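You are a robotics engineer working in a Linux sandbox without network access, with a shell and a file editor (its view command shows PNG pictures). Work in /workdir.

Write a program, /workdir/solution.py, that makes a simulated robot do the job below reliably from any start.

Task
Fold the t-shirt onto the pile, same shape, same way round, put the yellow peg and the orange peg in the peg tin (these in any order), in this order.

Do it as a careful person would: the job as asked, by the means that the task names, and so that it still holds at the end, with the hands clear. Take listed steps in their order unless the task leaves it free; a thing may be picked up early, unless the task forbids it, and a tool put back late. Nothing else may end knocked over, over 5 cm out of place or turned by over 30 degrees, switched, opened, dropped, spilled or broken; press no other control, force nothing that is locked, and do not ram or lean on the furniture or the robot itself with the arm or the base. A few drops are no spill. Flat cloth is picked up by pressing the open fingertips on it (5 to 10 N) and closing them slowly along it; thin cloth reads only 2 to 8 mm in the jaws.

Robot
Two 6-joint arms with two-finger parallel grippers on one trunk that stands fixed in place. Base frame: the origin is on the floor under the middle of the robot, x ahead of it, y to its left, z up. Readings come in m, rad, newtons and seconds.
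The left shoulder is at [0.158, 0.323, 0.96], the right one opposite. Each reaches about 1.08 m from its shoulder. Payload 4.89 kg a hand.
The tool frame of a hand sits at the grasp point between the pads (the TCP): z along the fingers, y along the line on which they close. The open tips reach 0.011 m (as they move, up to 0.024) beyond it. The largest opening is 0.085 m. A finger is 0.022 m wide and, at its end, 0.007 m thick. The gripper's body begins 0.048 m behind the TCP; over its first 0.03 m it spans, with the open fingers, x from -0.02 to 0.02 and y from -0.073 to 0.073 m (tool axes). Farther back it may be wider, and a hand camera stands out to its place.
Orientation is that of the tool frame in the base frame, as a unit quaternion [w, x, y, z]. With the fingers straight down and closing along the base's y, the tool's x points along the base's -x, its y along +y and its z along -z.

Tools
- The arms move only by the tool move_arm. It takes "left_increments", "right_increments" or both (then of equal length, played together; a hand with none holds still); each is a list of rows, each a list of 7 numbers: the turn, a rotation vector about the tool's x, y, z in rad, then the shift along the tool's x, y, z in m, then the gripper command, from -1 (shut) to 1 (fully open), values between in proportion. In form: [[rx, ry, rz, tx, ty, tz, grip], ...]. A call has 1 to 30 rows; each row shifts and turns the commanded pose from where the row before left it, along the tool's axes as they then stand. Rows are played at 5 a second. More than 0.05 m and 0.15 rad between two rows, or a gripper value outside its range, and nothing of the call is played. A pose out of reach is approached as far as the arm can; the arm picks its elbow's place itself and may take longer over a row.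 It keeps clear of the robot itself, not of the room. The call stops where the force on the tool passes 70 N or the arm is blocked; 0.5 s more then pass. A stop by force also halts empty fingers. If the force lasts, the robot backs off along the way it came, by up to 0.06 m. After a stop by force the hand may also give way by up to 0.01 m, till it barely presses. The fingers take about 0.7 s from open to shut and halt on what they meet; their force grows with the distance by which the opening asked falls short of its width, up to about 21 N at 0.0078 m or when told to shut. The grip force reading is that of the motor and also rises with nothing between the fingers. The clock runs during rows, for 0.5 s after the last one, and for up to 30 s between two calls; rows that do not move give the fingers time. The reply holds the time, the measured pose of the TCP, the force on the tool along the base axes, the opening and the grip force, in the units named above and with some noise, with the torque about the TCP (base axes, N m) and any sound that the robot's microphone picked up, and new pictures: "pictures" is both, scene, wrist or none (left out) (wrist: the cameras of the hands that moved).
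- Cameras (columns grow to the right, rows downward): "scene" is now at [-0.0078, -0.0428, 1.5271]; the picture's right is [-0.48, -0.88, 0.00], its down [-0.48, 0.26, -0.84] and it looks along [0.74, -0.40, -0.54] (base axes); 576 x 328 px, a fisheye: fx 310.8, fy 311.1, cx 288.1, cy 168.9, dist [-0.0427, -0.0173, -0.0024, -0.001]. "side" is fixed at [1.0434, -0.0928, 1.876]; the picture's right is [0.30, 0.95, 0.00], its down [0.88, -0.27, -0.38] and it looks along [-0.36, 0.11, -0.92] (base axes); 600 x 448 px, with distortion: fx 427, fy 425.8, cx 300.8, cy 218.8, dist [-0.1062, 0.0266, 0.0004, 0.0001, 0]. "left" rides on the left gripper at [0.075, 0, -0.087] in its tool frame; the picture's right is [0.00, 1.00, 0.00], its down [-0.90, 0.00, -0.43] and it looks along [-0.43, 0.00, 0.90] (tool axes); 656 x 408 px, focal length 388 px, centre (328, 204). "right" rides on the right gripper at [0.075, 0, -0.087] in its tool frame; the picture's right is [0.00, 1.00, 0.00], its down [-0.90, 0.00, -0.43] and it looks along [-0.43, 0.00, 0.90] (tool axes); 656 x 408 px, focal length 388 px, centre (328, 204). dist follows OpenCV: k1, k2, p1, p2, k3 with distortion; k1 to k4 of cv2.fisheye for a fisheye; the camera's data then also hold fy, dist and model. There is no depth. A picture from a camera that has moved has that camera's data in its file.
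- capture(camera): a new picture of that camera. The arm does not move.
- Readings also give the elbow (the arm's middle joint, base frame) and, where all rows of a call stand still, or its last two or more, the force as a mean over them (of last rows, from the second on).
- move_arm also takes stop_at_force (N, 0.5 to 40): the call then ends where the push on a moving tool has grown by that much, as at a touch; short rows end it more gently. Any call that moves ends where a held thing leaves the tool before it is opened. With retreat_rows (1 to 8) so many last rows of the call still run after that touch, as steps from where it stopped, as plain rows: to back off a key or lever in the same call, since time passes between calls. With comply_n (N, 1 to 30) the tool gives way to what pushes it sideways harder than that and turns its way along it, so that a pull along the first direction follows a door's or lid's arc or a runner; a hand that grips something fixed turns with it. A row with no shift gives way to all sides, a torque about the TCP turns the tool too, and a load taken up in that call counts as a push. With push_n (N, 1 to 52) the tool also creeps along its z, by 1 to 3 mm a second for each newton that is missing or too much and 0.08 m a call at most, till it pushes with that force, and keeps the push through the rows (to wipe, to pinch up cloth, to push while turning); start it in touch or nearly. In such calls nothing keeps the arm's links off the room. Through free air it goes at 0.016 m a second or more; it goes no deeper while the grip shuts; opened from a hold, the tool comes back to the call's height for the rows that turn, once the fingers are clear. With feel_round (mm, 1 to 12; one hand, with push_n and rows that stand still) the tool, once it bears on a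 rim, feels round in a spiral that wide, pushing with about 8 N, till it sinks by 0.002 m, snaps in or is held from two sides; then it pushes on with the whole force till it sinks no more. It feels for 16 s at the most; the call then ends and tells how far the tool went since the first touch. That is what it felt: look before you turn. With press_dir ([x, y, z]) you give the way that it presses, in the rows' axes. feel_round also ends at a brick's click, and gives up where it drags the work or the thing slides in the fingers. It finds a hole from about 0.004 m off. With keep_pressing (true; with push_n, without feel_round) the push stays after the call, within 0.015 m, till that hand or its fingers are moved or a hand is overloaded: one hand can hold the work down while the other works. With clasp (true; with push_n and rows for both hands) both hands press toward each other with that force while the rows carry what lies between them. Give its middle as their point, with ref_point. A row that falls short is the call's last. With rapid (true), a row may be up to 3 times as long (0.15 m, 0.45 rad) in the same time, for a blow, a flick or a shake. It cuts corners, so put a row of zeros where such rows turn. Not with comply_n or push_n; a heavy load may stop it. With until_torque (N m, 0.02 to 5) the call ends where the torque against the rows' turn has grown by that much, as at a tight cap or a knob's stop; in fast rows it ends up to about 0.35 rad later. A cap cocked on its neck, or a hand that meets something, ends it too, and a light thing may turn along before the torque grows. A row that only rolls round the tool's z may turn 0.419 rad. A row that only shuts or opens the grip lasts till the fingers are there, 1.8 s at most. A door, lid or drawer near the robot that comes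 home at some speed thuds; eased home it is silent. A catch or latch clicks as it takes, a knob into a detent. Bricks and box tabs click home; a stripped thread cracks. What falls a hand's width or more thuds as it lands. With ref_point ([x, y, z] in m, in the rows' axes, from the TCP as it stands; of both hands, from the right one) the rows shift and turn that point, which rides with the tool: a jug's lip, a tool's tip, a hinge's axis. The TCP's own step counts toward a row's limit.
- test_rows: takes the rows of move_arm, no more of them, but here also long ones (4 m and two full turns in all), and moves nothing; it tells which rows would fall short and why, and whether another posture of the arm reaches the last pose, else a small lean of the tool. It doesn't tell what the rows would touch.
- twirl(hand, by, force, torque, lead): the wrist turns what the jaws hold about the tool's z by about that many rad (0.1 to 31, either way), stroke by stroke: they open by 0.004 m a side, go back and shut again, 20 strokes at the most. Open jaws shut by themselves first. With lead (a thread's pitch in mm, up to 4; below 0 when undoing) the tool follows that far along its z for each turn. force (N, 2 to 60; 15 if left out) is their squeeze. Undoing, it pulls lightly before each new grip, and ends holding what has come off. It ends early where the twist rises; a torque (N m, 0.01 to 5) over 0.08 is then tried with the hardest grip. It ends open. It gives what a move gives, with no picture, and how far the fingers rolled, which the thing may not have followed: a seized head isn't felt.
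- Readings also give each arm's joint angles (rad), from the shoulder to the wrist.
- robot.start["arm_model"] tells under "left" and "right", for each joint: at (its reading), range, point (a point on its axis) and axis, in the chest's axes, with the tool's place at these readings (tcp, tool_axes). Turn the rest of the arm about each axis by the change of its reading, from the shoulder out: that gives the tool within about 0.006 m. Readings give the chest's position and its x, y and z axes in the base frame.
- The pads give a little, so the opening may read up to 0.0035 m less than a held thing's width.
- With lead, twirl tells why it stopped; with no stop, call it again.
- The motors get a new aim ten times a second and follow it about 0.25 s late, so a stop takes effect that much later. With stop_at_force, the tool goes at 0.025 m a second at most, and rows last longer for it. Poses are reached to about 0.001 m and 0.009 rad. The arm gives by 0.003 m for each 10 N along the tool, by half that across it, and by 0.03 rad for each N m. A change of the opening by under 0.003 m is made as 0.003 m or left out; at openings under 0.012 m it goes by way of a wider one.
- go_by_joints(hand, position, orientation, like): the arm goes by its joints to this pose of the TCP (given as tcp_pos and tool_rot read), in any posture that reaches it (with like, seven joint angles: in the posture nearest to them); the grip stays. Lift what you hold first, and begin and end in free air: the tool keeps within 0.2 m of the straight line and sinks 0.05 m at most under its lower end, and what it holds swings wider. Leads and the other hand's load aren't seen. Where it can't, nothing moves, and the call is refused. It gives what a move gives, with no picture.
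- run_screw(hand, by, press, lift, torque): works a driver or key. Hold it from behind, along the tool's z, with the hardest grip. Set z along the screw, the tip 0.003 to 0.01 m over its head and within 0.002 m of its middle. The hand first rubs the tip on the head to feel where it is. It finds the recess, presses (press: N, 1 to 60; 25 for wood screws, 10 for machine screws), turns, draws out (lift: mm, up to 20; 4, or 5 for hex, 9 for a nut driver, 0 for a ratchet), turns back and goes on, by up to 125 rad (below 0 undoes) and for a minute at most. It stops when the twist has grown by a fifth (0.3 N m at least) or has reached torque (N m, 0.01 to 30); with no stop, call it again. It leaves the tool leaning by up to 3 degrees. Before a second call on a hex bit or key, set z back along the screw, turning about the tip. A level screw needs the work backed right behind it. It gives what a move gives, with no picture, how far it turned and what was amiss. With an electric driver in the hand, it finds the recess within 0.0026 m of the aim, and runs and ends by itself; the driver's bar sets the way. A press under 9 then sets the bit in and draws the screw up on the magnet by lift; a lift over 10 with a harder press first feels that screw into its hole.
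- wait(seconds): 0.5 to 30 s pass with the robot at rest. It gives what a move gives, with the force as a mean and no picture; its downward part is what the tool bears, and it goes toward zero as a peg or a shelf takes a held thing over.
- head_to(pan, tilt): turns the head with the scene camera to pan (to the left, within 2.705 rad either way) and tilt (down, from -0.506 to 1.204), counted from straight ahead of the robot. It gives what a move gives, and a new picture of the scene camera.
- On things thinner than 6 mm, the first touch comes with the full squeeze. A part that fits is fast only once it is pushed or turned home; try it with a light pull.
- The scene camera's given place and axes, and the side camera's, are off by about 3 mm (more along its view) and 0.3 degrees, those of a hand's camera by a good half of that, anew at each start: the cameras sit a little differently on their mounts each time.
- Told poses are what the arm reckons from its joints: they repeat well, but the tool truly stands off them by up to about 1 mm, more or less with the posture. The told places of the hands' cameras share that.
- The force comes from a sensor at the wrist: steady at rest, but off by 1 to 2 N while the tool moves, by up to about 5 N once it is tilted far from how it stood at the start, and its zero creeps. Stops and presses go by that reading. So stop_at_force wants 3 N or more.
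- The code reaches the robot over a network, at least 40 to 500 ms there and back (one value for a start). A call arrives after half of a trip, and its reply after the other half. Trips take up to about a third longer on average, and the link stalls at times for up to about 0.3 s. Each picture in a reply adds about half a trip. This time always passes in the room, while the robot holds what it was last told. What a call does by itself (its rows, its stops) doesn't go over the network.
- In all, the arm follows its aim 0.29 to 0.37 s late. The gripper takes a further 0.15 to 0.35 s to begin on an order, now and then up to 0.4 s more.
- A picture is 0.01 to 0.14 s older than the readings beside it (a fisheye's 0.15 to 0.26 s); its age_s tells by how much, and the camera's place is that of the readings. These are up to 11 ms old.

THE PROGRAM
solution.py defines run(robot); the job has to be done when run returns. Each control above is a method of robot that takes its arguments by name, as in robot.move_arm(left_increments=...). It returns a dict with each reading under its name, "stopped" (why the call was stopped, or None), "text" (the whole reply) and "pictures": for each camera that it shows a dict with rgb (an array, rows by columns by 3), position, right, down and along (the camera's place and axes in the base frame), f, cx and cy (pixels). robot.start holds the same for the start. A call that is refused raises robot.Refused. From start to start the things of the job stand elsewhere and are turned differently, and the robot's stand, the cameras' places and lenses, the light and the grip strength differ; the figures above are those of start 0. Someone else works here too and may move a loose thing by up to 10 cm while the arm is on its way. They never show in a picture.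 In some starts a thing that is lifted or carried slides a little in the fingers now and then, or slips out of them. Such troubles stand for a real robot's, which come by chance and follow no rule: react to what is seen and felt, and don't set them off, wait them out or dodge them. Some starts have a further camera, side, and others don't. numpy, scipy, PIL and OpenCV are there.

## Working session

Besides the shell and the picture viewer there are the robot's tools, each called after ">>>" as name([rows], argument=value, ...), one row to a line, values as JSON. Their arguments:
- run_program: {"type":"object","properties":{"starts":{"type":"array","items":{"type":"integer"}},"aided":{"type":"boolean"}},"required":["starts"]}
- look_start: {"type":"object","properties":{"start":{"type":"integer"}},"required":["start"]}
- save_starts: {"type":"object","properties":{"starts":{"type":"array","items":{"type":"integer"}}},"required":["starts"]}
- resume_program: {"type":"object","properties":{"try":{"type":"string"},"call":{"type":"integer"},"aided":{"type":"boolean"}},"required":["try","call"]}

Start 0 reads:
time_s: 0.0
left_tcp_pos: [0.4146, 0.586, 1.0097]
left_tool_rot: [0.0, 0.002, 1.0, 0.0]
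left_ft_force: [0.0, 0.0, 0.0]
left_wrist_torque: [0.0, 0.0, 0.0]
left_opening: 0.0852
left_grasp_force: 0.0
left_joint angles: [-0.787, -0.251, 0.0, 2.133, 1.883, 1.571, -0.791]
left_elbow: [-0.0089, 0.34, 1.372]
right_tcp_pos: [0.548, -0.2724, 1.0546]
right_tool_rot: [0.0, 0.0, 1.0, 0.0]
right_ft_force: [0.0, 0.0, 0.0]
right_wrist_torque: [0.0, 0.0, 0.0]
right_opening: 0.0852
right_grasp_force: 0.1
right_joint angles: [0.028, 0.024, 0.0, 1.775, 1.798, 1.571, 0.028]
right_elbow: [0.0699, -0.4129, 1.3849]
chest position: [-0.0002, 0.0001, 0.96]
chest axes: [[1.0, -0.0002, 0.0], [0.0002, 1.0, 0.0], [0.0, 0.0, 1.0]]
head pan, tilt: [-0.501, 0.574]
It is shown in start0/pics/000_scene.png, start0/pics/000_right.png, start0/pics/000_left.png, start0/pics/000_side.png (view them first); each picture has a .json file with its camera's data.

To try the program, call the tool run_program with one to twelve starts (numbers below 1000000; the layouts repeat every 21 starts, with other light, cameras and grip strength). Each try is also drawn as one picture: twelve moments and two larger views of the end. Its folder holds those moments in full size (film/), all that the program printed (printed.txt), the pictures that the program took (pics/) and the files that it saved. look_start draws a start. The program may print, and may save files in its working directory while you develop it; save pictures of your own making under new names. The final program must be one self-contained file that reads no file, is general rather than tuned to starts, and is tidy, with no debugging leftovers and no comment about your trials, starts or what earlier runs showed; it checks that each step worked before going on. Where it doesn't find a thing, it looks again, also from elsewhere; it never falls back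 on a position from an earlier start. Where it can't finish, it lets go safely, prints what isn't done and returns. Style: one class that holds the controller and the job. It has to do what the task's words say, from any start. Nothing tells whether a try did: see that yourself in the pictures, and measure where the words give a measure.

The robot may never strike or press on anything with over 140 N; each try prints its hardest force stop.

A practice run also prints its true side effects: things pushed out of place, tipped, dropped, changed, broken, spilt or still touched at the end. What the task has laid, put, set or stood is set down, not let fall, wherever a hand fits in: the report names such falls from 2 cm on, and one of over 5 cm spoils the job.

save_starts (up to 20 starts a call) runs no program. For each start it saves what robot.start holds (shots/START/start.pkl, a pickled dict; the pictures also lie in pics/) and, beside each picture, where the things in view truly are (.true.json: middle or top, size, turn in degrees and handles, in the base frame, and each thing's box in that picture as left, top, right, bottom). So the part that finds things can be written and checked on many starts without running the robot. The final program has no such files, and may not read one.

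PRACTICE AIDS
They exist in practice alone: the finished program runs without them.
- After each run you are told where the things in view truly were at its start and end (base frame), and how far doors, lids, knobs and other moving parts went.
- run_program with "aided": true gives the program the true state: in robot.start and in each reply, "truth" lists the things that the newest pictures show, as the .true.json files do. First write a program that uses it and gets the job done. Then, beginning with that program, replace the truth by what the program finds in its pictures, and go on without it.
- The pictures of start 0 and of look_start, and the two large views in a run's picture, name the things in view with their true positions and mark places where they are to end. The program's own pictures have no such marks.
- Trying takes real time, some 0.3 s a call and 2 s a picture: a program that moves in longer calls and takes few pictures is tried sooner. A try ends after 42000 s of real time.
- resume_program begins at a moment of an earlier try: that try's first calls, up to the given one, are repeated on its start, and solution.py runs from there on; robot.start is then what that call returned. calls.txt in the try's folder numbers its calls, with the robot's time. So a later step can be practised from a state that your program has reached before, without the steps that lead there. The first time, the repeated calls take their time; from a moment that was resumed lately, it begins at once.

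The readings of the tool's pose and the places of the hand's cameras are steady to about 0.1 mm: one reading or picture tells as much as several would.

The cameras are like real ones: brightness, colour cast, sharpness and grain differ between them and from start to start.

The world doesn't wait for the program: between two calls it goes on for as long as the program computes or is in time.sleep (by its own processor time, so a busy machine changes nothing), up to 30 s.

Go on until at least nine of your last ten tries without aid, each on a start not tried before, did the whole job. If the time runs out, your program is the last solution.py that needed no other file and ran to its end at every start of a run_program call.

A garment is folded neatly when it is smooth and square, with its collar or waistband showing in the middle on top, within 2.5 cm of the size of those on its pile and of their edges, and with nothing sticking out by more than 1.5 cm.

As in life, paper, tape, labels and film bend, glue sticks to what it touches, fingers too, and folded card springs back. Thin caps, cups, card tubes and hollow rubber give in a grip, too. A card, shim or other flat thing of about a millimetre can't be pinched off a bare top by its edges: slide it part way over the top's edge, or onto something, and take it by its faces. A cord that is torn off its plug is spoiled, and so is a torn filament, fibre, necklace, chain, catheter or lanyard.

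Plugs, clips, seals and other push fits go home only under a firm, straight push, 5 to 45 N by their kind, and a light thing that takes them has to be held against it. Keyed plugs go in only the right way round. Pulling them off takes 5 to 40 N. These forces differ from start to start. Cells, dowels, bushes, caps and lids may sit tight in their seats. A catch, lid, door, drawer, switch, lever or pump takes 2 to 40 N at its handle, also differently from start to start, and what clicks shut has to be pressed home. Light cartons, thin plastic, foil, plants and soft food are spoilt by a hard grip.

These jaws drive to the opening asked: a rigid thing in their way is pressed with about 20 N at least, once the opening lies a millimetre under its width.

```bash
cd /workdir; ls -laR . | head -50; cat start0/pics/*.json; nproc; free -g; python3 -c "import cv2, scipy, numpy, sys; print(cv2.__version__, scipy.__version__, numpy.__version__, sys.version)"; pip list 2>/dev/null
```

```text
.:
total 16
drwxr-xr-x  4 agent agent 4096 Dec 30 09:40 .
drwxr-xr-x 22 root  root  4096 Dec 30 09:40 ..
drwxr-xr-x  2 agent agent 4096 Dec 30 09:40 pics
drwxr-xr-x  3 agent agent 4096 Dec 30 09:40 start0

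./pics:
total 8
drwxr-xr-x 2 agent agent 4096 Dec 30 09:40 .
drwxr-xr-x 4 agent agent 4096 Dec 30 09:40 ..

./start0:
total 12
drwxr-xr-x 3 agent agent 4096 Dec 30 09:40 .
drwxr-xr-x 4 agent agent 4096 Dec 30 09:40 ..
drwxr-xr-x 2 agent agent 4096 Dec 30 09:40 pics

./start0/pics:
total 1228
drwxr-xr-x 2 agent agent   4096 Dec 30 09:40 .
drwxr-xr-x 3 agent agent   4096 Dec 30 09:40 ..
-rw-r--r-- 1 agent agent    194 Jan  1  1970 000_left.json
-rw-r--r-- 1 agent agent 323850 Jan  1  1970 000_left.png
-rw-r--r-- 1 agent agent    197 Jan  1  1970 000_right.json
-rw-r--r-- 1 agent agent 312932 Jan  1  1970 000_right.png
-rw-r--r-- 1 agent agent    279 Jan  1  1970 000_scene.json
-rw-r--r-- 1 agent agent 270867 Jan  1  1970 000_scene.png
-rw-r--r-- 1 agent agent    274 Jan  1  1970 000_side.json
-rw-r--r-- 1 agent agent 312776 Jan  1  1970 000_side.png
{"position": [0.3396, 0.5867, 1.0966], "right": [0.0031, 1.0, 0.0002], "down": [0.9019, -0.0029, 0.432], "along": [0.432, -0.0011, -0.9019], "f": 388.0, "cx": 328.0, "cy": 204.0, "age_s": 0.035}{"position": [0.4738, -0.2726, 1.142], "right": [0.0002, 1.0, -0.0002], "down": [0.9019, -0.0001, 0.4321], "along": [0.4321, -0.0003, -0.9019], "f": 388.0, "cx": 328.0, "cy": 204.0, "age_s": 0.019}{"position": [-0.0078, -0.0428, 1.5271], "right": [-0.4804, -0.8771, 0.0], "down": [-0.4761, 0.2608, -0.8398], "along": [0.7366, -0.4034, -0.5429], "f": 310.8, "cx": 288.1, "cy": 168.9, "fy": 311.1, "dist": [-0.0427, -0.0173, -0.0024, -0.001], "model": "fisheye", "age_s": 0.187}{"position": [1.0434, -0.0928, 1.876], "right": [0.2966, 0.955, 0.0], "down": [0.8829, -0.2742, -0.3813], "along": [-0.3641, 0.1131, -0.9245], "f": 427.0, "cx": 300.8, "cy": 218.8, "fy": 425.8, "dist": [-0.1062, 0.0266, 0.0004, 0.0001, 0], "model": "radial", "age_s": 0.115}2
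               total        used        free      shared  buff/cache   available
Mem:               3           0           3           0           0           3
Swap:              0           0           0
4.12.0 1.16.1 2.3.5 3.13.15 (main, Aug  5 2026, 12:25:43) [GCC 15.3.0]
```

View /workdir/start0/pics/000_scene.png

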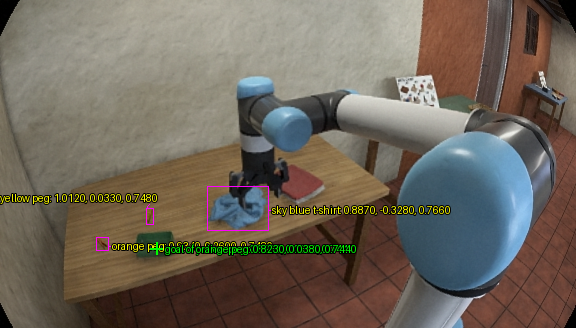

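View /workdir/start0/pics/000_side.png

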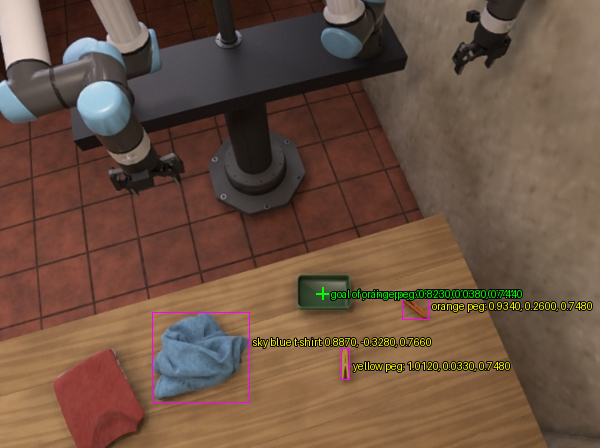

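View /workdir/start0/pics/000_right.png

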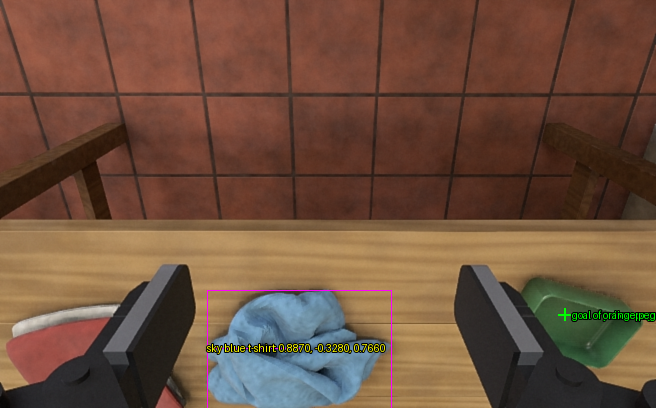

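View /workdir/start0/pics/000_left.png

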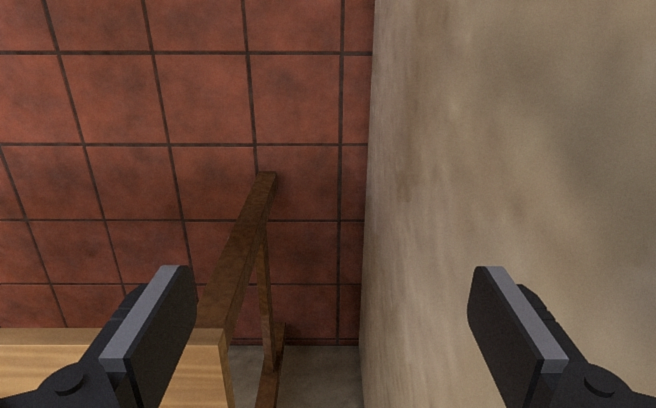

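>>> save_starts(starts=[0,1,2,3,4,5,6,7,8,9,10,11,12,13,14,15,16,17,18,19])

```text
shots/0: start.pkl, pics/000_scene.true.json, pics/000_right.true.json, pics/000_left.true.json, pics/000_side.true.json
shots/1: start.pkl, pics/000_scene.true.json, pics/000_right.true.json, pics/000_left.true.json, pics/000_side.true.json
shots/2: start.pkl, pics/000_scene.true.json, pics/000_right.true.json, pics/000_left.true.json, pics/000_side.true.json
shots/3: start.pkl, pics/000_scene.true.json, pics/000_right.true.json, pics/000_left.true.json, pics/000_side.true.json
shots/4: start.pkl, pics/000_scene.true.json, pics/000_right.true.json, pics/000_left.true.json, pics/000_side.true.json
shots/5: start.pkl, pics/000_scene.true.json, pics/000_right.true.json, pics/000_left.true.json, pics/000_side.true.json
shots/6: start.pkl, pics/000_scene.true.json, pics/000_right.true.json, pics/000_left.true.json, pics/000_side.true.json
shots/7: start.pkl, pics/000_scene.true.json, pics/000_right.true.json, pics/000_left.true.json, pics/000_side.true.json
shots/8: start.pkl, pics/000_scene.true.json, pics/000_right.true.json, pics/000_left.true.json, pics/000_side.true.json
shots/9: start.pkl, pics/000_scene.true.json, pics/000_right.true.json, pics/000_left.true.json, pics/000_side.true.json
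shots/10: start.pkl, pics/000_scene.true.json, pics/000_right.true.json, pics/000_left.true.json, pics/000_side.true.json
shots/11: start.pkl, pics/000_scene.true.json, pics/000_right.true.json, pics/000_left.true.json, pics/000_side.true.json
shots/12: start.pkl, pics/000_scene.true.json, pics/000_right.true.json, pics/000_left.true.json, pics/000_side.true.json
shots/13: start.pkl, pics/000_scene.true.json, pics/000_right.true.json, pics/000_left.true.json, pics/000_side.true.json
shots/14: start.pkl, pics/000_scene.true.json, pics/000_right.true.json, pics/000_left.true.json, pics/000_side.true.json
shots/15: start.pkl, pics/000_scene.true.json, pics/000_right.true.json, pics/000_left.true.json, pics/000_side.true.json
shots/16: start.pkl, pics/000_scene.true.json, pics/000_right.true.json, pics/000_left.true.json, pics/000_side.true.json
shots/17: start.pkl, pics/000_scene.true.json, pics/000_right.true.json, pics/000_left.true.json, pics/000_side.true.json
shots/18: start.pkl, pics/000_scene.true.json, pics/000_right.true.json, pics/000_left.true.json, pics/000_side.true.json
shots/19: start.pkl, pics/000_scene.true.json, pics/000_right.true.json, pics/000_left.true.json, pics/000_side.true.json
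```

```bash
cd /workdir; ls -R shots | head -40; cat shots/0/pics/*.true.json
```

```text
shots:
0
1
10
11
12
13
14
15
16
17
18
19
2
3
4
5
6
7
8
9

shots/0:
pics
start.pkl

shots/0/pics:
000_left.json
000_left.png
000_left.true.json
000_right.json
000_right.png
000_right.true.json
000_scene.json
000_scene.png
000_scene.true.json
000_side.json
000_side.png
000_side.true.json

{"time_s": 0.0, "things": [{"name": "sky blue t-shirt", "centre": [0.887, -0.328, 0.766], "corners": [[0.962, -0.439, 0.747], [0.946, -0.229, 0.748], [0.787, -0.267, 0.745], [0.808, -0.389, 0.771]], "top_z": 0.813, "own_corners": [[0.903, -0.338, 0.741], [0.883, -0.274, 0.741], [0.87, -0.234, 0.745], [0.934, -0.414, 0.741]], "lies_open": 0.24, "neck": [0.914, -0.216, 0.741]}, {"name": "yellow peg", "centre": [1.012, 0.033, 0.748], "size": [0.074, 0.018, 0.016], "yaw": 162.0, "tilt": 0, "foot_top_z": [0.74, 0.756]}, {"name": "peg tin", "top": [0.823, 0.038, 0.744], "size": [0.13, 0.08], "yaw": -107.0}, {"name": "orange peg", "centre": [0.934, 0.26, 0.748], "size": [0.074, 0.018, 0.016], "yaw": 30.0, "tilt": 0, "foot_top_z": [0.74, 0.756]}]}{"time_s": 0.0, "things": [{"name": "sky blue t-shirt", "centre": [0.887, -0.328, 0.766], "corners": [[0.962, -0.439, 0.747], [0.946, -0.229, 0.748], [0.787, -0.267, 0.745], [0.808, -0.389, 0.771]], "top_z": 0.813, "own_corners": [[0.903, -0.338, 0.741], [0.883, -0.274, 0.741], [0.87, -0.234, 0.745], [0.934, -0.414, 0.741]], "lies_open": 0.24, "neck": [0.914, -0.216, 0.741], "box": [207, 290, 391, 408]}, {"name": "yellow peg", "centre": [1.012, 0.033, 0.748], "size": [0.074, 0.018, 0.016], "yaw": 162.0, "tilt": 0, "foot_top_z": [0.74, 0.756]}, {"name": "peg tin", "top": [0.823, 0.038, 0.744], "size": [0.13, 0.08], "yaw": -107.0}, {"name": "orange peg", "centre": [0.934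, 0.26, 0.748], "size": [0.074, 0.018, 0.016], "yaw": 30.0, "tilt": 0, "foot_top_z": [0.74, 0.756]}]}{"time_s": 0.0, "things": [{"name": "sky blue t-shirt", "centre": [0.887, -0.328, 0.766], "corners": [[0.962, -0.439, 0.747], [0.946, -0.229, 0.748], [0.787, -0.267, 0.745], [0.808, -0.389, 0.771]], "top_z": 0.813, "own_corners": [[0.903, -0.338, 0.741], [0.883, -0.274, 0.741], [0.87, -0.234, 0.745], [0.934, -0.414, 0.741]], "lies_open": 0.24, "neck": [0.914, -0.216, 0.741], "box": [207, 186, 268, 230]}, {"name": "yellow peg", "centre": [1.012, 0.033, 0.748], "size": [0.074, 0.018, 0.016], "yaw": 162.0, "tilt": 0, "foot_top_z": [0.74, 0.756], "box": [146, 208, 153, 224]}, {"name": "peg tin", "top": [0.823, 0.038, 0.744], "size": [0.13, 0.08], "yaw": -107.0}, {"name": "orange peg", "centre": [0.934, 0.26, 0.748], "size": [0.074, 0.018, 0.016], "yaw": 30.0, "tilt": 0, "foot_top_z": [0.74, 0.756], "box": [96, 237, 108, 250]}]}{"time_s": 0.0, "things": [{"name": "sky blue t-shirt", "centre": [0.887, -0.328, 0.766], "corners": [[0.962, -0.439, 0.747], [0.946, -0.229, 0.748], [0.787, -0.267, 0.745], [0.808, -0.389, 0.771]], "top_z": 0.813, "own_corners": [[0.903, -0.338, 0.741], [0.883, -0.274, 0.741], [0.87, -0.234, 0.745], [0.934, -0.414, 0.741]], "lies_open": 0.24, "neck": [0.914, -0.216, 0.741], "box": [152, 312, 249, 402]}, {"name": "yellow peg", "centre": [1.012, 0.033, 0.748], "size": [0.074, 0.018, 0.016], "yaw": 162.0, "tilt": 0, "foot_top_z": [0.74, 0.756], "box": [341, 348, 349, 379]}, {"name": "peg tin", "top": [0.823, 0.038, 0.744], "size": [0.13, 0.08], "yaw": -107.0}, {"name": "orange peg", "centre": [0.934, 0.26, 0.748], "size": [0.074, 0.018, 0.016], "yaw": 30.0, "tilt": 0, "foot_top_z": [0.74, 0.756], "box": [402, 296, 428, 319]}]}
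```

>>> save_starts(starts=[20,21,22,23,24,25,26,27,28,29,30,31,32,33,34,35,36,37,38,39])

```text
shots/20: start.pkl, pics/000_scene.true.json, pics/000_right.true.json, pics/000_left.true.json, pics/000_side.true.json
shots/21: start.pkl, pics/000_scene.true.json, pics/000_right.true.json, pics/000_left.true.json, pics/000_side.true.json
shots/22: start.pkl, pics/000_scene.true.json, pics/000_right.true.json, pics/000_left.true.json, pics/000_side.true.json
shots/23: start.pkl, pics/000_scene.true.json, pics/000_right.true.json, pics/000_left.true.json, pics/000_side.true.json
shots/24: start.pkl, pics/000_scene.true.json, pics/000_right.true.json, pics/000_left.true.json, pics/000_side.true.json
shots/25: start.pkl, pics/000_scene.true.json, pics/000_right.true.json, pics/000_left.true.json, pics/000_side.true.json
shots/26: start.pkl, pics/000_scene.true.json, pics/000_right.true.json, pics/000_left.true.json, pics/000_side.true.json
shots/27: start.pkl, pics/000_scene.true.json, pics/000_right.true.json, pics/000_left.true.json, pics/000_side.true.json
shots/28: start.pkl, pics/000_scene.true.json, pics/000_right.true.json, pics/000_left.true.json, pics/000_side.true.json
shots/29: start.pkl, pics/000_scene.true.json, pics/000_right.true.json, pics/000_left.true.json, pics/000_side.true.json
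shots/30: start.pkl, pics/000_scene.true.json, pics/000_right.true.json, pics/000_left.true.json, pics/000_side.true.json
shots/31: start.pkl, pics/000_scene.true.json, pics/000_right.true.json, pics/000_left.true.json, pics/000_side.true.json
shots/32: start.pkl, pics/000_scene.true.json, pics/000_right.true.json, pics/000_left.true.json, pics/000_side.true.json
shots/33: start.pkl, pics/000_scene.true.json, pics/000_right.true.json, pics/000_left.true.json, pics/000_side.true.json
shots/34: start.pkl, pics/000_scene.true.json, pics/000_right.true.json, pics/000_left.true.json, pics/000_side.true.json
shots/35: start.pkl, pics/000_scene.true.json, pics/000_right.true.json, pics/000_left.true.json, pics/000_side.true.json
shots/36: start.pkl, pics/000_scene.true.json, pics/000_right.true.json, pics/000_left.true.json, pics/000_side.true.json
shots/37: start.pkl, pics/000_scene.true.json, pics/000_right.true.json, pics/000_left.true.json, pics/000_side.true.json
shots/38: start.pkl, pics/000_scene.true.json, pics/000_right.true.json, pics/000_left.true.json, pics/000_side.true.json
shots/39: start.pkl, pics/000_scene.true.json, pics/000_right.true.json, pics/000_left.true.json, pics/000_side.true.json
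```

```bash
cd /workdir; python3 - <<'E'
import pickle, json, numpy as np
d=pickle.load(open('shots/0/start.pkl','rb'))
def show(d,p=''):
    for k,v in d.items():
        if isinstance(v,dict): print(p+k+':'); show(v,p+'  ')
        elif isinstance(v,np.ndarray) and v.size>20: print(p+k,v.shape,v.dtype)
        else: print(p+k,repr(v)[:1500])
show(d)
for s in range(20):
    t=json.load(open(f'shots/{s}/pics/000_scene.true.json'))['things']
    print(s)
    for x in t:
        print('   ',{k:v for k,v in x.items() if k not in('box','corners','own_corners','tilt')})
E
```

```text
stopped None
text 'time_s: 0.0\nleft_tcp_pos: [0.4146, 0.586, 1.0097]\nleft_tool_rot: [0.0, 0.002, 1.0, 0.0]\nleft_ft_force: [0.0, 0.0, 0.0]\nleft_wrist_torque: [0.0, 0.0, 0.0]\nleft_opening: 0.0852\nleft_grasp_force: 0.0\nleft_joint angles: [-0.787, -0.251, 0.0, 2.133, 1.883, 1.571, -0.791]\nleft_elbow: [-0.0089, 0.34, 1.372]\nright_tcp_pos: [0.548, -0.2724, 1.0546]\nright_tool_rot: [0.0, 0.0, 1.0, 0.0]\nright_ft_force: [0.0, 0.0, 0.0]\nright_wrist_torque: [0.0, 0.0, 0.0]\nright_opening: 0.0852\nright_grasp_force: 0.1\nright_joint angles: [0.028, 0.024, 0.0, 1.775, 1.798, 1.571, 0.028]\nright_elbow: [0.0699, -0.4129, 1.3849]\nchest position: [-0.0002, 0.0001, 0.96]\nchest axes: [[1.0, -0.0002, 0.0], [0.0002, 1.0, 0.0], [0.0, 0.0, 1.0]]\nhead pan, tilt: [-0.501, 0.574]'
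time_s 0.0
left_tcp_pos [0.4146, 0.586, 1.0097]
left_tool_rot [0.0, 0.002, 1.0, 0.0]
left_ft_force [0.0, 0.0, 0.0]
left_wrist_torque [0.0, 0.0, 0.0]
left_opening 0.0852
left_grasp_force 0.0
left_joint angles [-0.787, -0.251, 0.0, 2.133, 1.883, 1.571, -0.791]
left_elbow [-0.0089, 0.34, 1.372]
right_tcp_pos [0.548, -0.2724, 1.0546]
right_tool_rot [0.0, 0.0, 1.0, 0.0]
right_ft_force [0.0, 0.0, 0.0]
right_wrist_torque [0.0, 0.0, 0.0]
right_opening 0.0852
right_grasp_force 0.1
right_joint angles [0.028, 0.024, 0.0, 1.775, 1.798, 1.571, 0.028]
right_elbow [0.0699, -0.4129, 1.3849]
chest position [-0.0002, 0.0001, 0.96]
chest axes [[1.0, -0.0002, 0.0], [0.0002, 1.0, 0.0], [0.0, 0.0, 1.0]]
head pan, tilt [-0.501, 0.574]
pictures:
  scene:
    position array([-0.0078, -0.0428,  1.5271])
    right array([-0.4804, -0.8771,  0.    ])
    down array([-0.4761,  0.2608, -0.8398])
    along array([ 0.7366, -0.4034, -0.5429])
    f 310.8
    cx 288.1
    cy 168.9
    fy 311.1
    dist array([-0.0427, -0.0173, -0.0024, -0.001 ])
    model 'fisheye'
    age_s 0.187
    rgb (328, 576, 3) uint8
  right:
    position array([ 0.4738, -0.2726,  1.142 ])
    right array([ 2.e-04,  1.e+00, -2.e-04])
    down array([ 9.019e-01, -1.000e-04,  4.321e-01])
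    along array([ 4.321e-01, -3.000e-04, -9.019e-01])
    f 388.0
    cx 328.0
    cy 204.0
    age_s 0.019
    rgb (408, 656, 3) uint8
  left:
    position array([0.3396, 0.5867, 1.0966])
    right array([3.1e-03, 1.0e+00, 2.0e-04])
    down array([ 0.9019, -0.0029,  0.432 ])
    along array([ 0.432 , -0.0011, -0.9019])
    f 388.0
    cx 328.0
    cy 204.0
    age_s 0.035
    rgb (408, 656, 3) uint8
  side:
    position array([ 1.0434, -0.0928,  1.876 ])
    right array([0.2966, 0.955 , 0.    ])
    down array([ 0.8829, -0.2742, -0.3813])
    along array([-0.3641,  0.1131, -0.9245])
    f 427.0
    cx 300.8
    cy 218.8
    fy 425.8
    dist array([-1.062e-01,  2.660e-02,  4.000e-04,  1.000e-04,  0.000e+00])
    model 'radial'
    age_s 0.115
    rgb (448, 600, 3) uint8
arm_model:
  left:
    at [-0.78749, -0.25063, 0.0, 2.13314, 1.88251, 1.57115, -0.79046]
    range [[-2.96706, 2.96706], [-1.65806, 1.95477], [0.0, 0.0], [0.03491, 2.86234], [-1.15192, 4.76475], [-2.96706, 2.96706], [-3.05433, 3.05433]]
    point [[0.06, 0.42, 0.0], [0.1578, 0.3226, 0.0], [0.1578, 0.3226, 0.0], [-0.0094, 0.3404, 0.4117], [0.2539, 0.6048, 0.2915], [0.3439, 0.5151, 0.2915], [0.4144, 0.586, 0.1915]]
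    axis [[0.0, 0.0, -1.0], [-0.7086, 0.7056, 0.0], [0.0, 0.0, 0.0], [-0.7086, 0.7056, 0.0], [0.7086, -0.7056, 0.0], [0.7056, 0.7086, -0.0001], [0.0003, -0.0002, 1.0]]
    slides [False, False, False, False, False, False, False]
    tcp [0.4144, 0.586, 0.0494]
    tool_axes [[-1.0, 0.003, 0.0003], [0.003, 1.0, 0.0002], [-0.0003, 0.0002, -1.0]]
  right:
    at [0.02793, 0.02356, 0.0, 1.7743, 1.79751, 1.5708, 0.02827]
    range [[-2.96706, 2.96706], [-1.65806, 1.95477], [0.0, 0.0], [0.03491, 2.86234], [-1.15192, 4.76475], [-2.96706, 2.96706], [-3.05433, 3.05433]]
    point [[0.06, -0.42, 0.0], [0.0561, -0.2821, 0.0], [0.0561, -0.2821, 0.0], [0.0698, -0.4127, 0.4249], [0.4516, -0.402, 0.3367], [0.4481, -0.2751, 0.3367], [0.548, -0.2723, 0.2366]]
    axis [[0.0, 0.0, 1.0], [-0.028, 0.9996, 0.0], [0.0, 0.0, 0.0], [-0.028, 0.9996, 0.0], [0.028, -0.9996, 0.0], [-0.9996, -0.028, 0.0003], [-0.0003, 0.0001, -1.0]]
    slides [False, False, False, False, False, False, False]
    tcp [0.548, -0.2723, 0.0946]
    tool_axes [[-1.0, 0.0003, 0.0003], [0.0003, 1.0, 0.0001], [-0.0003, 0.0001, -1.0]]
0
    {'name': 'sky blue t-shirt', 'centre': [0.887, -0.328, 0.766], 'top_z': 0.813, 'lies_open': 0.24, 'neck': [0.914, -0.216, 0.741]}
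    {'name': 'yellow peg', 'centre': [1.012, 0.033, 0.748], 'size': [0.074, 0.018, 0.016], 'yaw': 162.0, 'foot_top_z': [0.74, 0.756]}
    {'name': 'peg tin', 'top': [0.823, 0.038, 0.744], 'size': [0.13, 0.08], 'yaw': -107.0}
    {'name': 'orange peg', 'centre': [0.934, 0.26, 0.748], 'size': [0.074, 0.018, 0.016], 'yaw': 30.0, 'foot_top_z': [0.74, 0.756]}
1
    {'name': 'sky blue t-shirt', 'centre': [0.782, -0.306, 0.766], 'top_z': 0.813, 'lies_open': 0.24, 'neck': [0.773, -0.191, 0.741]}
    {'name': 'yellow peg', 'centre': [0.676, 0.266, 0.748], 'size': [0.074, 0.018, 0.016], 'yaw': -65.0, 'foot_top_z': [0.74, 0.756]}
    {'name': 'peg tin', 'top': [0.697, 0.089, 0.744], 'size': [0.13, 0.08], 'yaw': -99.0}
    {'name': 'orange peg', 'centre': [1.034, 0.155, 0.748], 'size': [0.074, 0.018, 0.016], 'yaw': 164.0, 'foot_top_z': [0.74, 0.756]}
    {'name': 'peg tin', 'centre': [0.697, 0.089, 0.76], 'size': [0.14, 0.09, 0.04], 'yaw': -99.0, 'foot_top_z': [0.74, 0.78]}
2
    {'name': 'sky blue t-shirt', 'centre': [0.785, -0.31, 0.766], 'top_z': 0.813, 'lies_open': 0.24, 'neck': [0.739, -0.205, 0.741]}
    {'name': 'yellow peg', 'centre': [0.791, 0.285, 0.748], 'size': [0.074, 0.018, 0.016], 'yaw': -144.0, 'foot_top_z': [0.74, 0.756]}
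    {'name': 'peg tin', 'top': [0.769, 0.086, 0.744], 'size': [0.13, 0.08], 'yaw': -2.0}
    {'name': 'orange peg', 'centre': [0.901, 0.107, 0.748], 'size': [0.074, 0.018, 0.016], 'yaw': -37.0, 'foot_top_z': [0.74, 0.756]}
    {'name': 'peg tin', 'centre': [0.769, 0.086, 0.76], 'size': [0.14, 0.09, 0.04], 'yaw': -2.0, 'foot_top_z': [0.74, 0.78]}
3
    {'name': 'sky blue t-shirt', 'centre': [0.895, -0.098, 0.766], 'top_z': 0.813, 'lies_open': 0.24, 'neck': [0.884, 0.017, 0.741]}
    {'name': 'yellow peg', 'centre': [0.865, 0.452, 0.748], 'size': [0.074, 0.018, 0.016], 'yaw': 115.0, 'foot_top_z': [0.74, 0.756]}
    {'name': 'peg tin', 'top': [0.791, 0.293, 0.744], 'size': [0.13, 0.08], 'yaw': -105.0}
    {'name': 'orange peg', 'centre': [0.902, 0.266, 0.748], 'size': [0.074, 0.018, 0.016], 'yaw': -40.0, 'foot_top_z': [0.74, 0.756]}
    {'name': 'peg tin', 'centre': [0.791, 0.293, 0.76], 'size': [0.14, 0.09, 0.04], 'yaw': -105.0, 'foot_top_z': [0.74, 0.78]}
4
    {'name': 'sky blue t-shirt', 'centre': [0.882, -0.155, 0.766], 'top_z': 0.813, 'lies_open': 0.24, 'neck': [0.858, -0.043, 0.741]}
    {'name': 'yellow peg', 'centre': [0.904, 0.123, 0.748], 'size': [0.074, 0.018, 0.016], 'yaw': -146.0, 'foot_top_z': [0.74, 0.756]}
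    {'name': 'peg tin', 'top': [0.795, 0.307, 0.744], 'size': [0.13, 0.08], 'yaw': -81.0}
    {'name': 'orange peg', 'centre': [0.907, 0.32, 0.748], 'size': [0.074, 0.018, 0.016], 'yaw': 172.0, 'foot_top_z': [0.74, 0.756]}
    {'name': 'peg tin', 'centre': [0.795, 0.307, 0.76], 'size': [0.14, 0.09, 0.04], 'yaw': -81.0, 'foot_top_z': [0.74, 0.78]}
5
    {'name': 'sky blue t-shirt', 'centre': [0.896, -0.154, 0.766], 'top_z': 0.813, 'lies_open': 0.24, 'neck': [0.877, -0.04, 0.741]}
    {'name': 'yellow peg', 'centre': [0.783, 0.45, 0.748], 'size': [0.074, 0.018, 0.016], 'yaw': -79.0, 'foot_top_z': [0.74, 0.756]}
    {'name': 'peg tin', 'top': [0.903, 0.18, 0.744], 'size': [0.13, 0.08], 'yaw': -54.0}
    {'name': 'orange peg', 'centre': [0.944, 0.319, 0.748], 'size': [0.074, 0.018, 0.016], 'yaw': -99.0, 'foot_top_z': [0.74, 0.756]}
6
    {'name': 'sky blue t-shirt', 'centre': [0.893, -0.232, 0.766], 'top_z': 0.813, 'lies_open': 0.24, 'neck': [0.917, -0.12, 0.741]}
    {'name': 'yellow peg', 'centre': [0.871, 0.316, 0.748], 'size': [0.074, 0.018, 0.016], 'yaw': -164.0, 'foot_top_z': [0.74, 0.756]}
    {'name': 'peg tin', 'top': [0.92, 0.065, 0.744], 'size': [0.13, 0.08], 'yaw': 58.0}
    {'name': 'orange peg', 'centre': [0.918, 0.223, 0.748], 'size': [0.074, 0.018, 0.016], 'yaw': -165.0, 'foot_top_z': [0.74, 0.756]}
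7
    {'name': 'sky blue t-shirt', 'centre': [0.852, -0.238, 0.766], 'top_z': 0.813, 'lies_open': 0.24, 'neck': [0.899, -0.133, 0.741]}
    {'name': 'yellow peg', 'centre': [1.052, 0.146, 0.748], 'size': [0.074, 0.018, 0.016], 'yaw': 8.0, 'foot_top_z': [0.74, 0.756]}
    {'name': 'peg tin', 'top': [0.828, 0.095, 0.744], 'size': [0.13, 0.08], 'yaw': -81.0}
    {'name': 'orange peg', 'centre': [0.828, 0.271, 0.748], 'size': [0.074, 0.018, 0.016], 'yaw': 149.0, 'foot_top_z': [0.74, 0.756]}
8
    {'name': 'sky blue t-shirt', 'centre': [0.823, -0.233, 0.766], 'top_z': 0.813, 'lies_open': 0.24, 'neck': [0.861, -0.124, 0.741]}
    {'name': 'yellow peg', 'centre': [1.036, 0.203, 0.748], 'size': [0.074, 0.018, 0.016], 'yaw': -70.0, 'foot_top_z': [0.74, 0.756]}
    {'name': 'peg tin', 'top': [0.734, 0.174, 0.744], 'size': [0.13, 0.08], 'yaw': -71.0}
    {'name': 'orange peg', 'centre': [0.881, 0.199, 0.748], 'size': [0.074, 0.018, 0.016], 'yaw': -99.0, 'foot_top_z': [0.74, 0.756]}
    {'name': 'peg tin', 'centre': [0.734, 0.174, 0.76], 'size': [0.14, 0.09, 0.04], 'yaw': -71.0, 'foot_top_z': [0.74, 0.78]}
    {'name': 'folded red t-shirt', 'centre': [0.84, -0.563, 0.771], 'size': [0.189, 0.229, 0.021], 'yaw': -101.0, 'foot_top_z': [0.761, 0.782]}
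    {'name': 'folded white t-shirt', 'centre': [0.836, -0.575, 0.75], 'size': [0.189, 0.229, 0.021], 'yaw': -104.0, 'foot_top_z': [0.738, 0.762]}
9
    {'name': 'sky blue t-shirt', 'centre': [0.554, -0.524, 0.766], 'top_z': 0.813, 'lies_open': 0.24, 'neck': [0.615, -0.427, 0.741]}
    {'name': 'yellow peg', 'centre': [1.036, -0.305, 0.748], 'size': [0.074, 0.018, 0.016], 'yaw': -161.0, 'foot_top_z': [0.74, 0.756]}
    {'name': 'peg tin', 'top': [0.706, -0.243, 0.744], 'size': [0.13, 0.08], 'yaw': -132.0}
    {'name': 'orange peg', 'centre': [0.709, -0.406, 0.748], 'size': [0.074, 0.018, 0.016], 'yaw': 11.0, 'foot_top_z': [0.74, 0.756]}
    {'name': 'peg tin', 'centre': [0.706, -0.243, 0.76], 'size': [0.14, 0.09, 0.04], 'yaw': -132.0, 'foot_top_z': [0.74, 0.78]}
    {'name': 'folded red t-shirt', 'centre': [0.323, -0.804, 0.771], 'size': [0.189, 0.229, 0.021], 'yaw': -160.0, 'foot_top_z': [0.761, 0.782]}
    {'name': 'folded white t-shirt', 'centre': [0.317, -0.801, 0.75], 'size': [0.189, 0.229, 0.021], 'yaw': -162.0, 'foot_top_z': [0.738, 0.762]}
10
    {'name': 'sky blue t-shirt', 'centre': [0.789, -0.157, 0.766], 'top_z': 0.813, 'lies_open': 0.24, 'neck': [0.778, -0.042, 0.741]}
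    {'name': 'yellow peg', 'centre': [0.849, 0.513, 0.748], 'size': [0.074, 0.018, 0.016], 'yaw': 48.0, 'foot_top_z': [0.74, 0.756]}
    {'name': 'peg tin', 'top': [0.76, 0.382, 0.744], 'size': [0.13, 0.08], 'yaw': -78.0}
    {'name': 'orange peg', 'centre': [0.893, 0.292, 0.748], 'size': [0.074, 0.018, 0.016], 'yaw': 161.0, 'foot_top_z': [0.74, 0.756]}
    {'name': 'peg tin', 'centre': [0.76, 0.382, 0.76], 'size': [0.14, 0.09, 0.04], 'yaw': -78.0, 'foot_top_z': [0.74, 0.78]}
11
    {'name': 'sky blue t-shirt', 'centre': [0.853, -0.146, 0.766], 'top_z': 0.813, 'lies_open': 0.24, 'neck': [0.875, -0.033, 0.741]}
    {'name': 'yellow peg', 'centre': [0.951, 0.327, 0.748], 'size': [0.074, 0.018, 0.016], 'yaw': 18.0, 'foot_top_z': [0.74, 0.756]}
    {'name': 'peg tin', 'top': [0.788, 0.264, 0.744], 'size': [0.13, 0.08], 'yaw': -104.0}
    {'name': 'orange peg', 'centre': [0.96, 0.134, 0.748], 'size': [0.074, 0.018, 0.016], 'yaw': 63.0, 'foot_top_z': [0.74, 0.756]}
    {'name': 'peg tin', 'centre': [0.788, 0.264, 0.76], 'size': [0.14, 0.09, 0.04], 'yaw': -104.0, 'foot_top_z': [0.74, 0.78]}
12
    {'name': 'sky blue t-shirt', 'centre': [0.783, -0.139, 0.766], 'top_z': 0.813, 'lies_open': 0.24, 'neck': [0.784, -0.024, 0.741]}
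    {'name': 'yellow peg', 'centre': [0.731, 0.366, 0.748], 'size': [0.074, 0.018, 0.016], 'yaw': -41.0, 'foot_top_z': [0.74, 0.756]}
    {'name': 'peg tin', 'top': [0.687, 0.21, 0.744], 'size': [0.13, 0.08], 'yaw': -71.0}
    {'name': 'orange peg', 'centre': [0.869, 0.238, 0.748], 'size': [0.074, 0.018, 0.016], 'yaw': -43.0, 'foot_top_z': [0.74, 0.756]}
    {'name': 'peg tin', 'centre': [0.687, 0.21, 0.76], 'size': [0.14, 0.09, 0.04], 'yaw': -71.0, 'foot_top_z': [0.74, 0.78]}
13
    {'name': 'sky blue t-shirt', 'centre': [0.953, -0.149, 0.766], 'top_z': 0.813, 'lies_open': 0.24, 'neck': [0.955, -0.034, 0.741]}
    {'name': 'yellow peg', 'centre': [0.931, 0.486, 0.748], 'size': [0.074, 0.018, 0.016], 'yaw': -154.0, 'foot_top_z': [0.74, 0.756]}
    {'name': 'peg tin', 'top': [0.912, 0.183, 0.744], 'size': [0.13, 0.08], 'yaw': -112.0}
    {'name': 'orange peg', 'centre': [0.876, 0.344, 0.748], 'size': [0.074, 0.018, 0.016], 'yaw': -80.0, 'foot_top_z': [0.74, 0.756]}
14
    {'name': 'sky blue t-shirt', 'centre': [0.793, -0.143, 0.766], 'top_z': 0.813, 'lies_open': 0.24, 'neck': [0.832, -0.035, 0.741]}
    {'name': 'yellow peg', 'centre': [0.696, 0.407, 0.748], 'size': [0.074, 0.018, 0.016], 'yaw': 144.0, 'foot_top_z': [0.74, 0.756]}
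    {'name': 'peg tin', 'top': [0.817, 0.15, 0.744], 'size': [0.13, 0.08], 'yaw': 33.0}
    {'name': 'orange peg', 'centre': [0.875, 0.329, 0.748], 'size': [0.074, 0.018, 0.016], 'yaw': 111.0, 'foot_top_z': [0.74, 0.756]}
    {'name': 'peg tin', 'centre': [0.817, 0.15, 0.76], 'size': [0.14, 0.09, 0.04], 'yaw': 33.0, 'foot_top_z': [0.74, 0.78]}
15
    {'name': 'sky blue t-shirt', 'centre': [0.872, -0.326, 0.766], 'top_z': 0.813, 'lies_open': 0.24, 'neck': [0.877, -0.211, 0.741]}
    {'name': 'yellow peg', 'centre': [0.878, -0.022, 0.748], 'size': [0.074, 0.018, 0.016], 'yaw': 146.0, 'foot_top_z': [0.74, 0.756]}
    {'name': 'peg tin', 'top': [0.793, 0.183, 0.744], 'size': [0.13, 0.08], 'yaw': -73.0}
    {'name': 'orange peg', 'centre': [1.084, 0.223, 0.748], 'size': [0.074, 0.018, 0.016], 'yaw': -129.0, 'foot_top_z': [0.74, 0.756]}
    {'name': 'folded red t-shirt', 'centre': [0.883, -0.582, 0.771], 'size': [0.189, 0.229, 0.021], 'yaw': -102.0, 'foot_top_z': [0.761, 0.782]}
16
    {'name': 'sky blue t-shirt', 'centre': [0.844, -0.356, 0.766], 'top_z': 0.813, 'lies_open': 0.24, 'neck': [0.839, -0.241, 0.741]}
    {'name': 'yellow peg', 'centre': [0.901, 0.2, 0.748], 'size': [0.074, 0.018, 0.016], 'yaw': 66.0, 'foot_top_z': [0.74, 0.756]}
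    {'name': 'peg tin', 'top': [0.74, 0.153, 0.744], 'size': [0.13, 0.08], 'yaw': -103.0}
    {'name': 'orange peg', 'centre': [0.935, -0.03, 0.748], 'size': [0.074, 0.018, 0.016], 'yaw': -109.0, 'foot_top_z': [0.74, 0.756]}
    {'name': 'peg tin', 'centre': [0.74, 0.153, 0.76], 'size': [0.14, 0.09, 0.04], 'yaw': -103.0, 'foot_top_z': [0.74, 0.78]}
    {'name': 'folded red t-shirt', 'centre': [0.834, -0.604, 0.771], 'size': [0.189, 0.229, 0.021], 'yaw': -70.0, 'foot_top_z': [0.761, 0.782]}
    {'name': 'folded white t-shirt', 'centre': [0.837, -0.61, 0.75], 'size': [0.189, 0.229, 0.021], 'yaw': -73.0, 'foot_top_z': [0.738, 0.762]}
17
    {'name': 'sky blue t-shirt', 'centre': [0.926, -0.134, 0.766], 'top_z': 0.813, 'lies_open': 0.24, 'neck': [0.89, -0.025, 0.741]}
    {'name': 'yellow peg', 'centre': [0.951, 0.266, 0.748], 'size': [0.074, 0.018, 0.016], 'yaw': -10.0, 'foot_top_z': [0.74, 0.756]}
    {'name': 'peg tin', 'top': [0.801, 0.47, 0.744], 'size': [0.13, 0.08], 'yaw': -65.0}
    {'name': 'orange peg', 'centre': [0.853, 0.216, 0.748], 'size': [0.074, 0.018, 0.016], 'yaw': 59.0, 'foot_top_z': [0.74, 0.756]}
    {'name': 'peg tin', 'centre': [0.801, 0.47, 0.76], 'size': [0.14, 0.09, 0.04], 'yaw': -65.0, 'foot_top_z': [0.74, 0.78]}
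18
    {'name': 'sky blue t-shirt', 'centre': [0.787, -0.228, 0.766], 'top_z': 0.813, 'lies_open': 0.24, 'neck': [0.779, -0.113, 0.741]}
    {'name': 'yellow peg', 'centre': [0.7, 0.164, 0.748], 'size': [0.074, 0.018, 0.016], 'yaw': -75.0, 'foot_top_z': [0.74, 0.756]}
    {'name': 'peg tin', 'top': [0.809, 0.135, 0.744], 'size': [0.13, 0.08], 'yaw': -69.0}
    {'name': 'orange peg', 'centre': [0.964, 0.346, 0.748], 'size': [0.074, 0.018, 0.016], 'yaw': -103.0, 'foot_top_z': [0.74, 0.756]}
    {'name': 'peg tin', 'centre': [0.809, 0.135, 0.76], 'size': [0.14, 0.09, 0.04], 'yaw': -69.0, 'foot_top_z': [0.74, 0.78]}
19
    {'name': 'sky blue t-shirt', 'centre': [0.804, -0.301, 0.766], 'top_z': 0.813, 'lies_open': 0.24, 'neck': [0.809, -0.186, 0.741]}
    {'name': 'yellow peg', 'centre': [0.972, 0.296, 0.748], 'size': [0.074, 0.018, 0.016], 'yaw': -161.0, 'foot_top_z': [0.74, 0.756]}
    {'name': 'peg tin', 'top': [0.676, 0.199, 0.744], 'size': [0.13, 0.08], 'yaw': -81.0}
    {'name': 'orange peg', 'centre': [0.776, 0.07, 0.748], 'size': [0.074, 0.018, 0.016], 'yaw': 46.0, 'foot_top_z': [0.74, 0.756]}
```

```bash
cd /workdir; mkdir -p v; python3 - <<'E'
import cv2, numpy as np, os
def sheet(cam, starts, name, cols=3):
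    ims=[]
    for s in starts:
        p=f'shots/{s}/pics/000_{cam}.png'
        im=cv2.imread(p) if os.path.exists(p) else None
        if im is None: print('no',cam,s); continue
        cv2.putText(im,str(s),(5,25),0,0.9,(0,255,0),2)
        ims.append(im)
    h=max(i.shape[0] for i in ims); w=max(i.shape[1] for i in ims)
    rows=(len(ims)+cols-1)//cols
    S=np.zeros((rows*h,cols*w,3),np.uint8)
    for k,i in enumerate(ims): S[k//cols*h:k//cols*h+i.shape[0],k%cols*w:k%cols*w+i.shape[1]]=i
    cv2.imwrite(name,S)
sheet('scene',range(0,12),'v/a.png')
sheet('scene',range(12,24),'v/b.png')
sheet('side',range(0,9),'v/c.png')
sheet('side',range(9,21),'v/d.png',4)
E
for s in $(seq 0 39); do ls shots/$s/pics/*.png | wc -l; done | tr '\n' ' '
```

```text
4 4 4 4 4 4 4 4 4 4 4 4 4 4 4 4 4 4 4 4 4 4 4 4 4 4 4 4 4 4 4 4 4 4 4 4 4 4 4 4 
```

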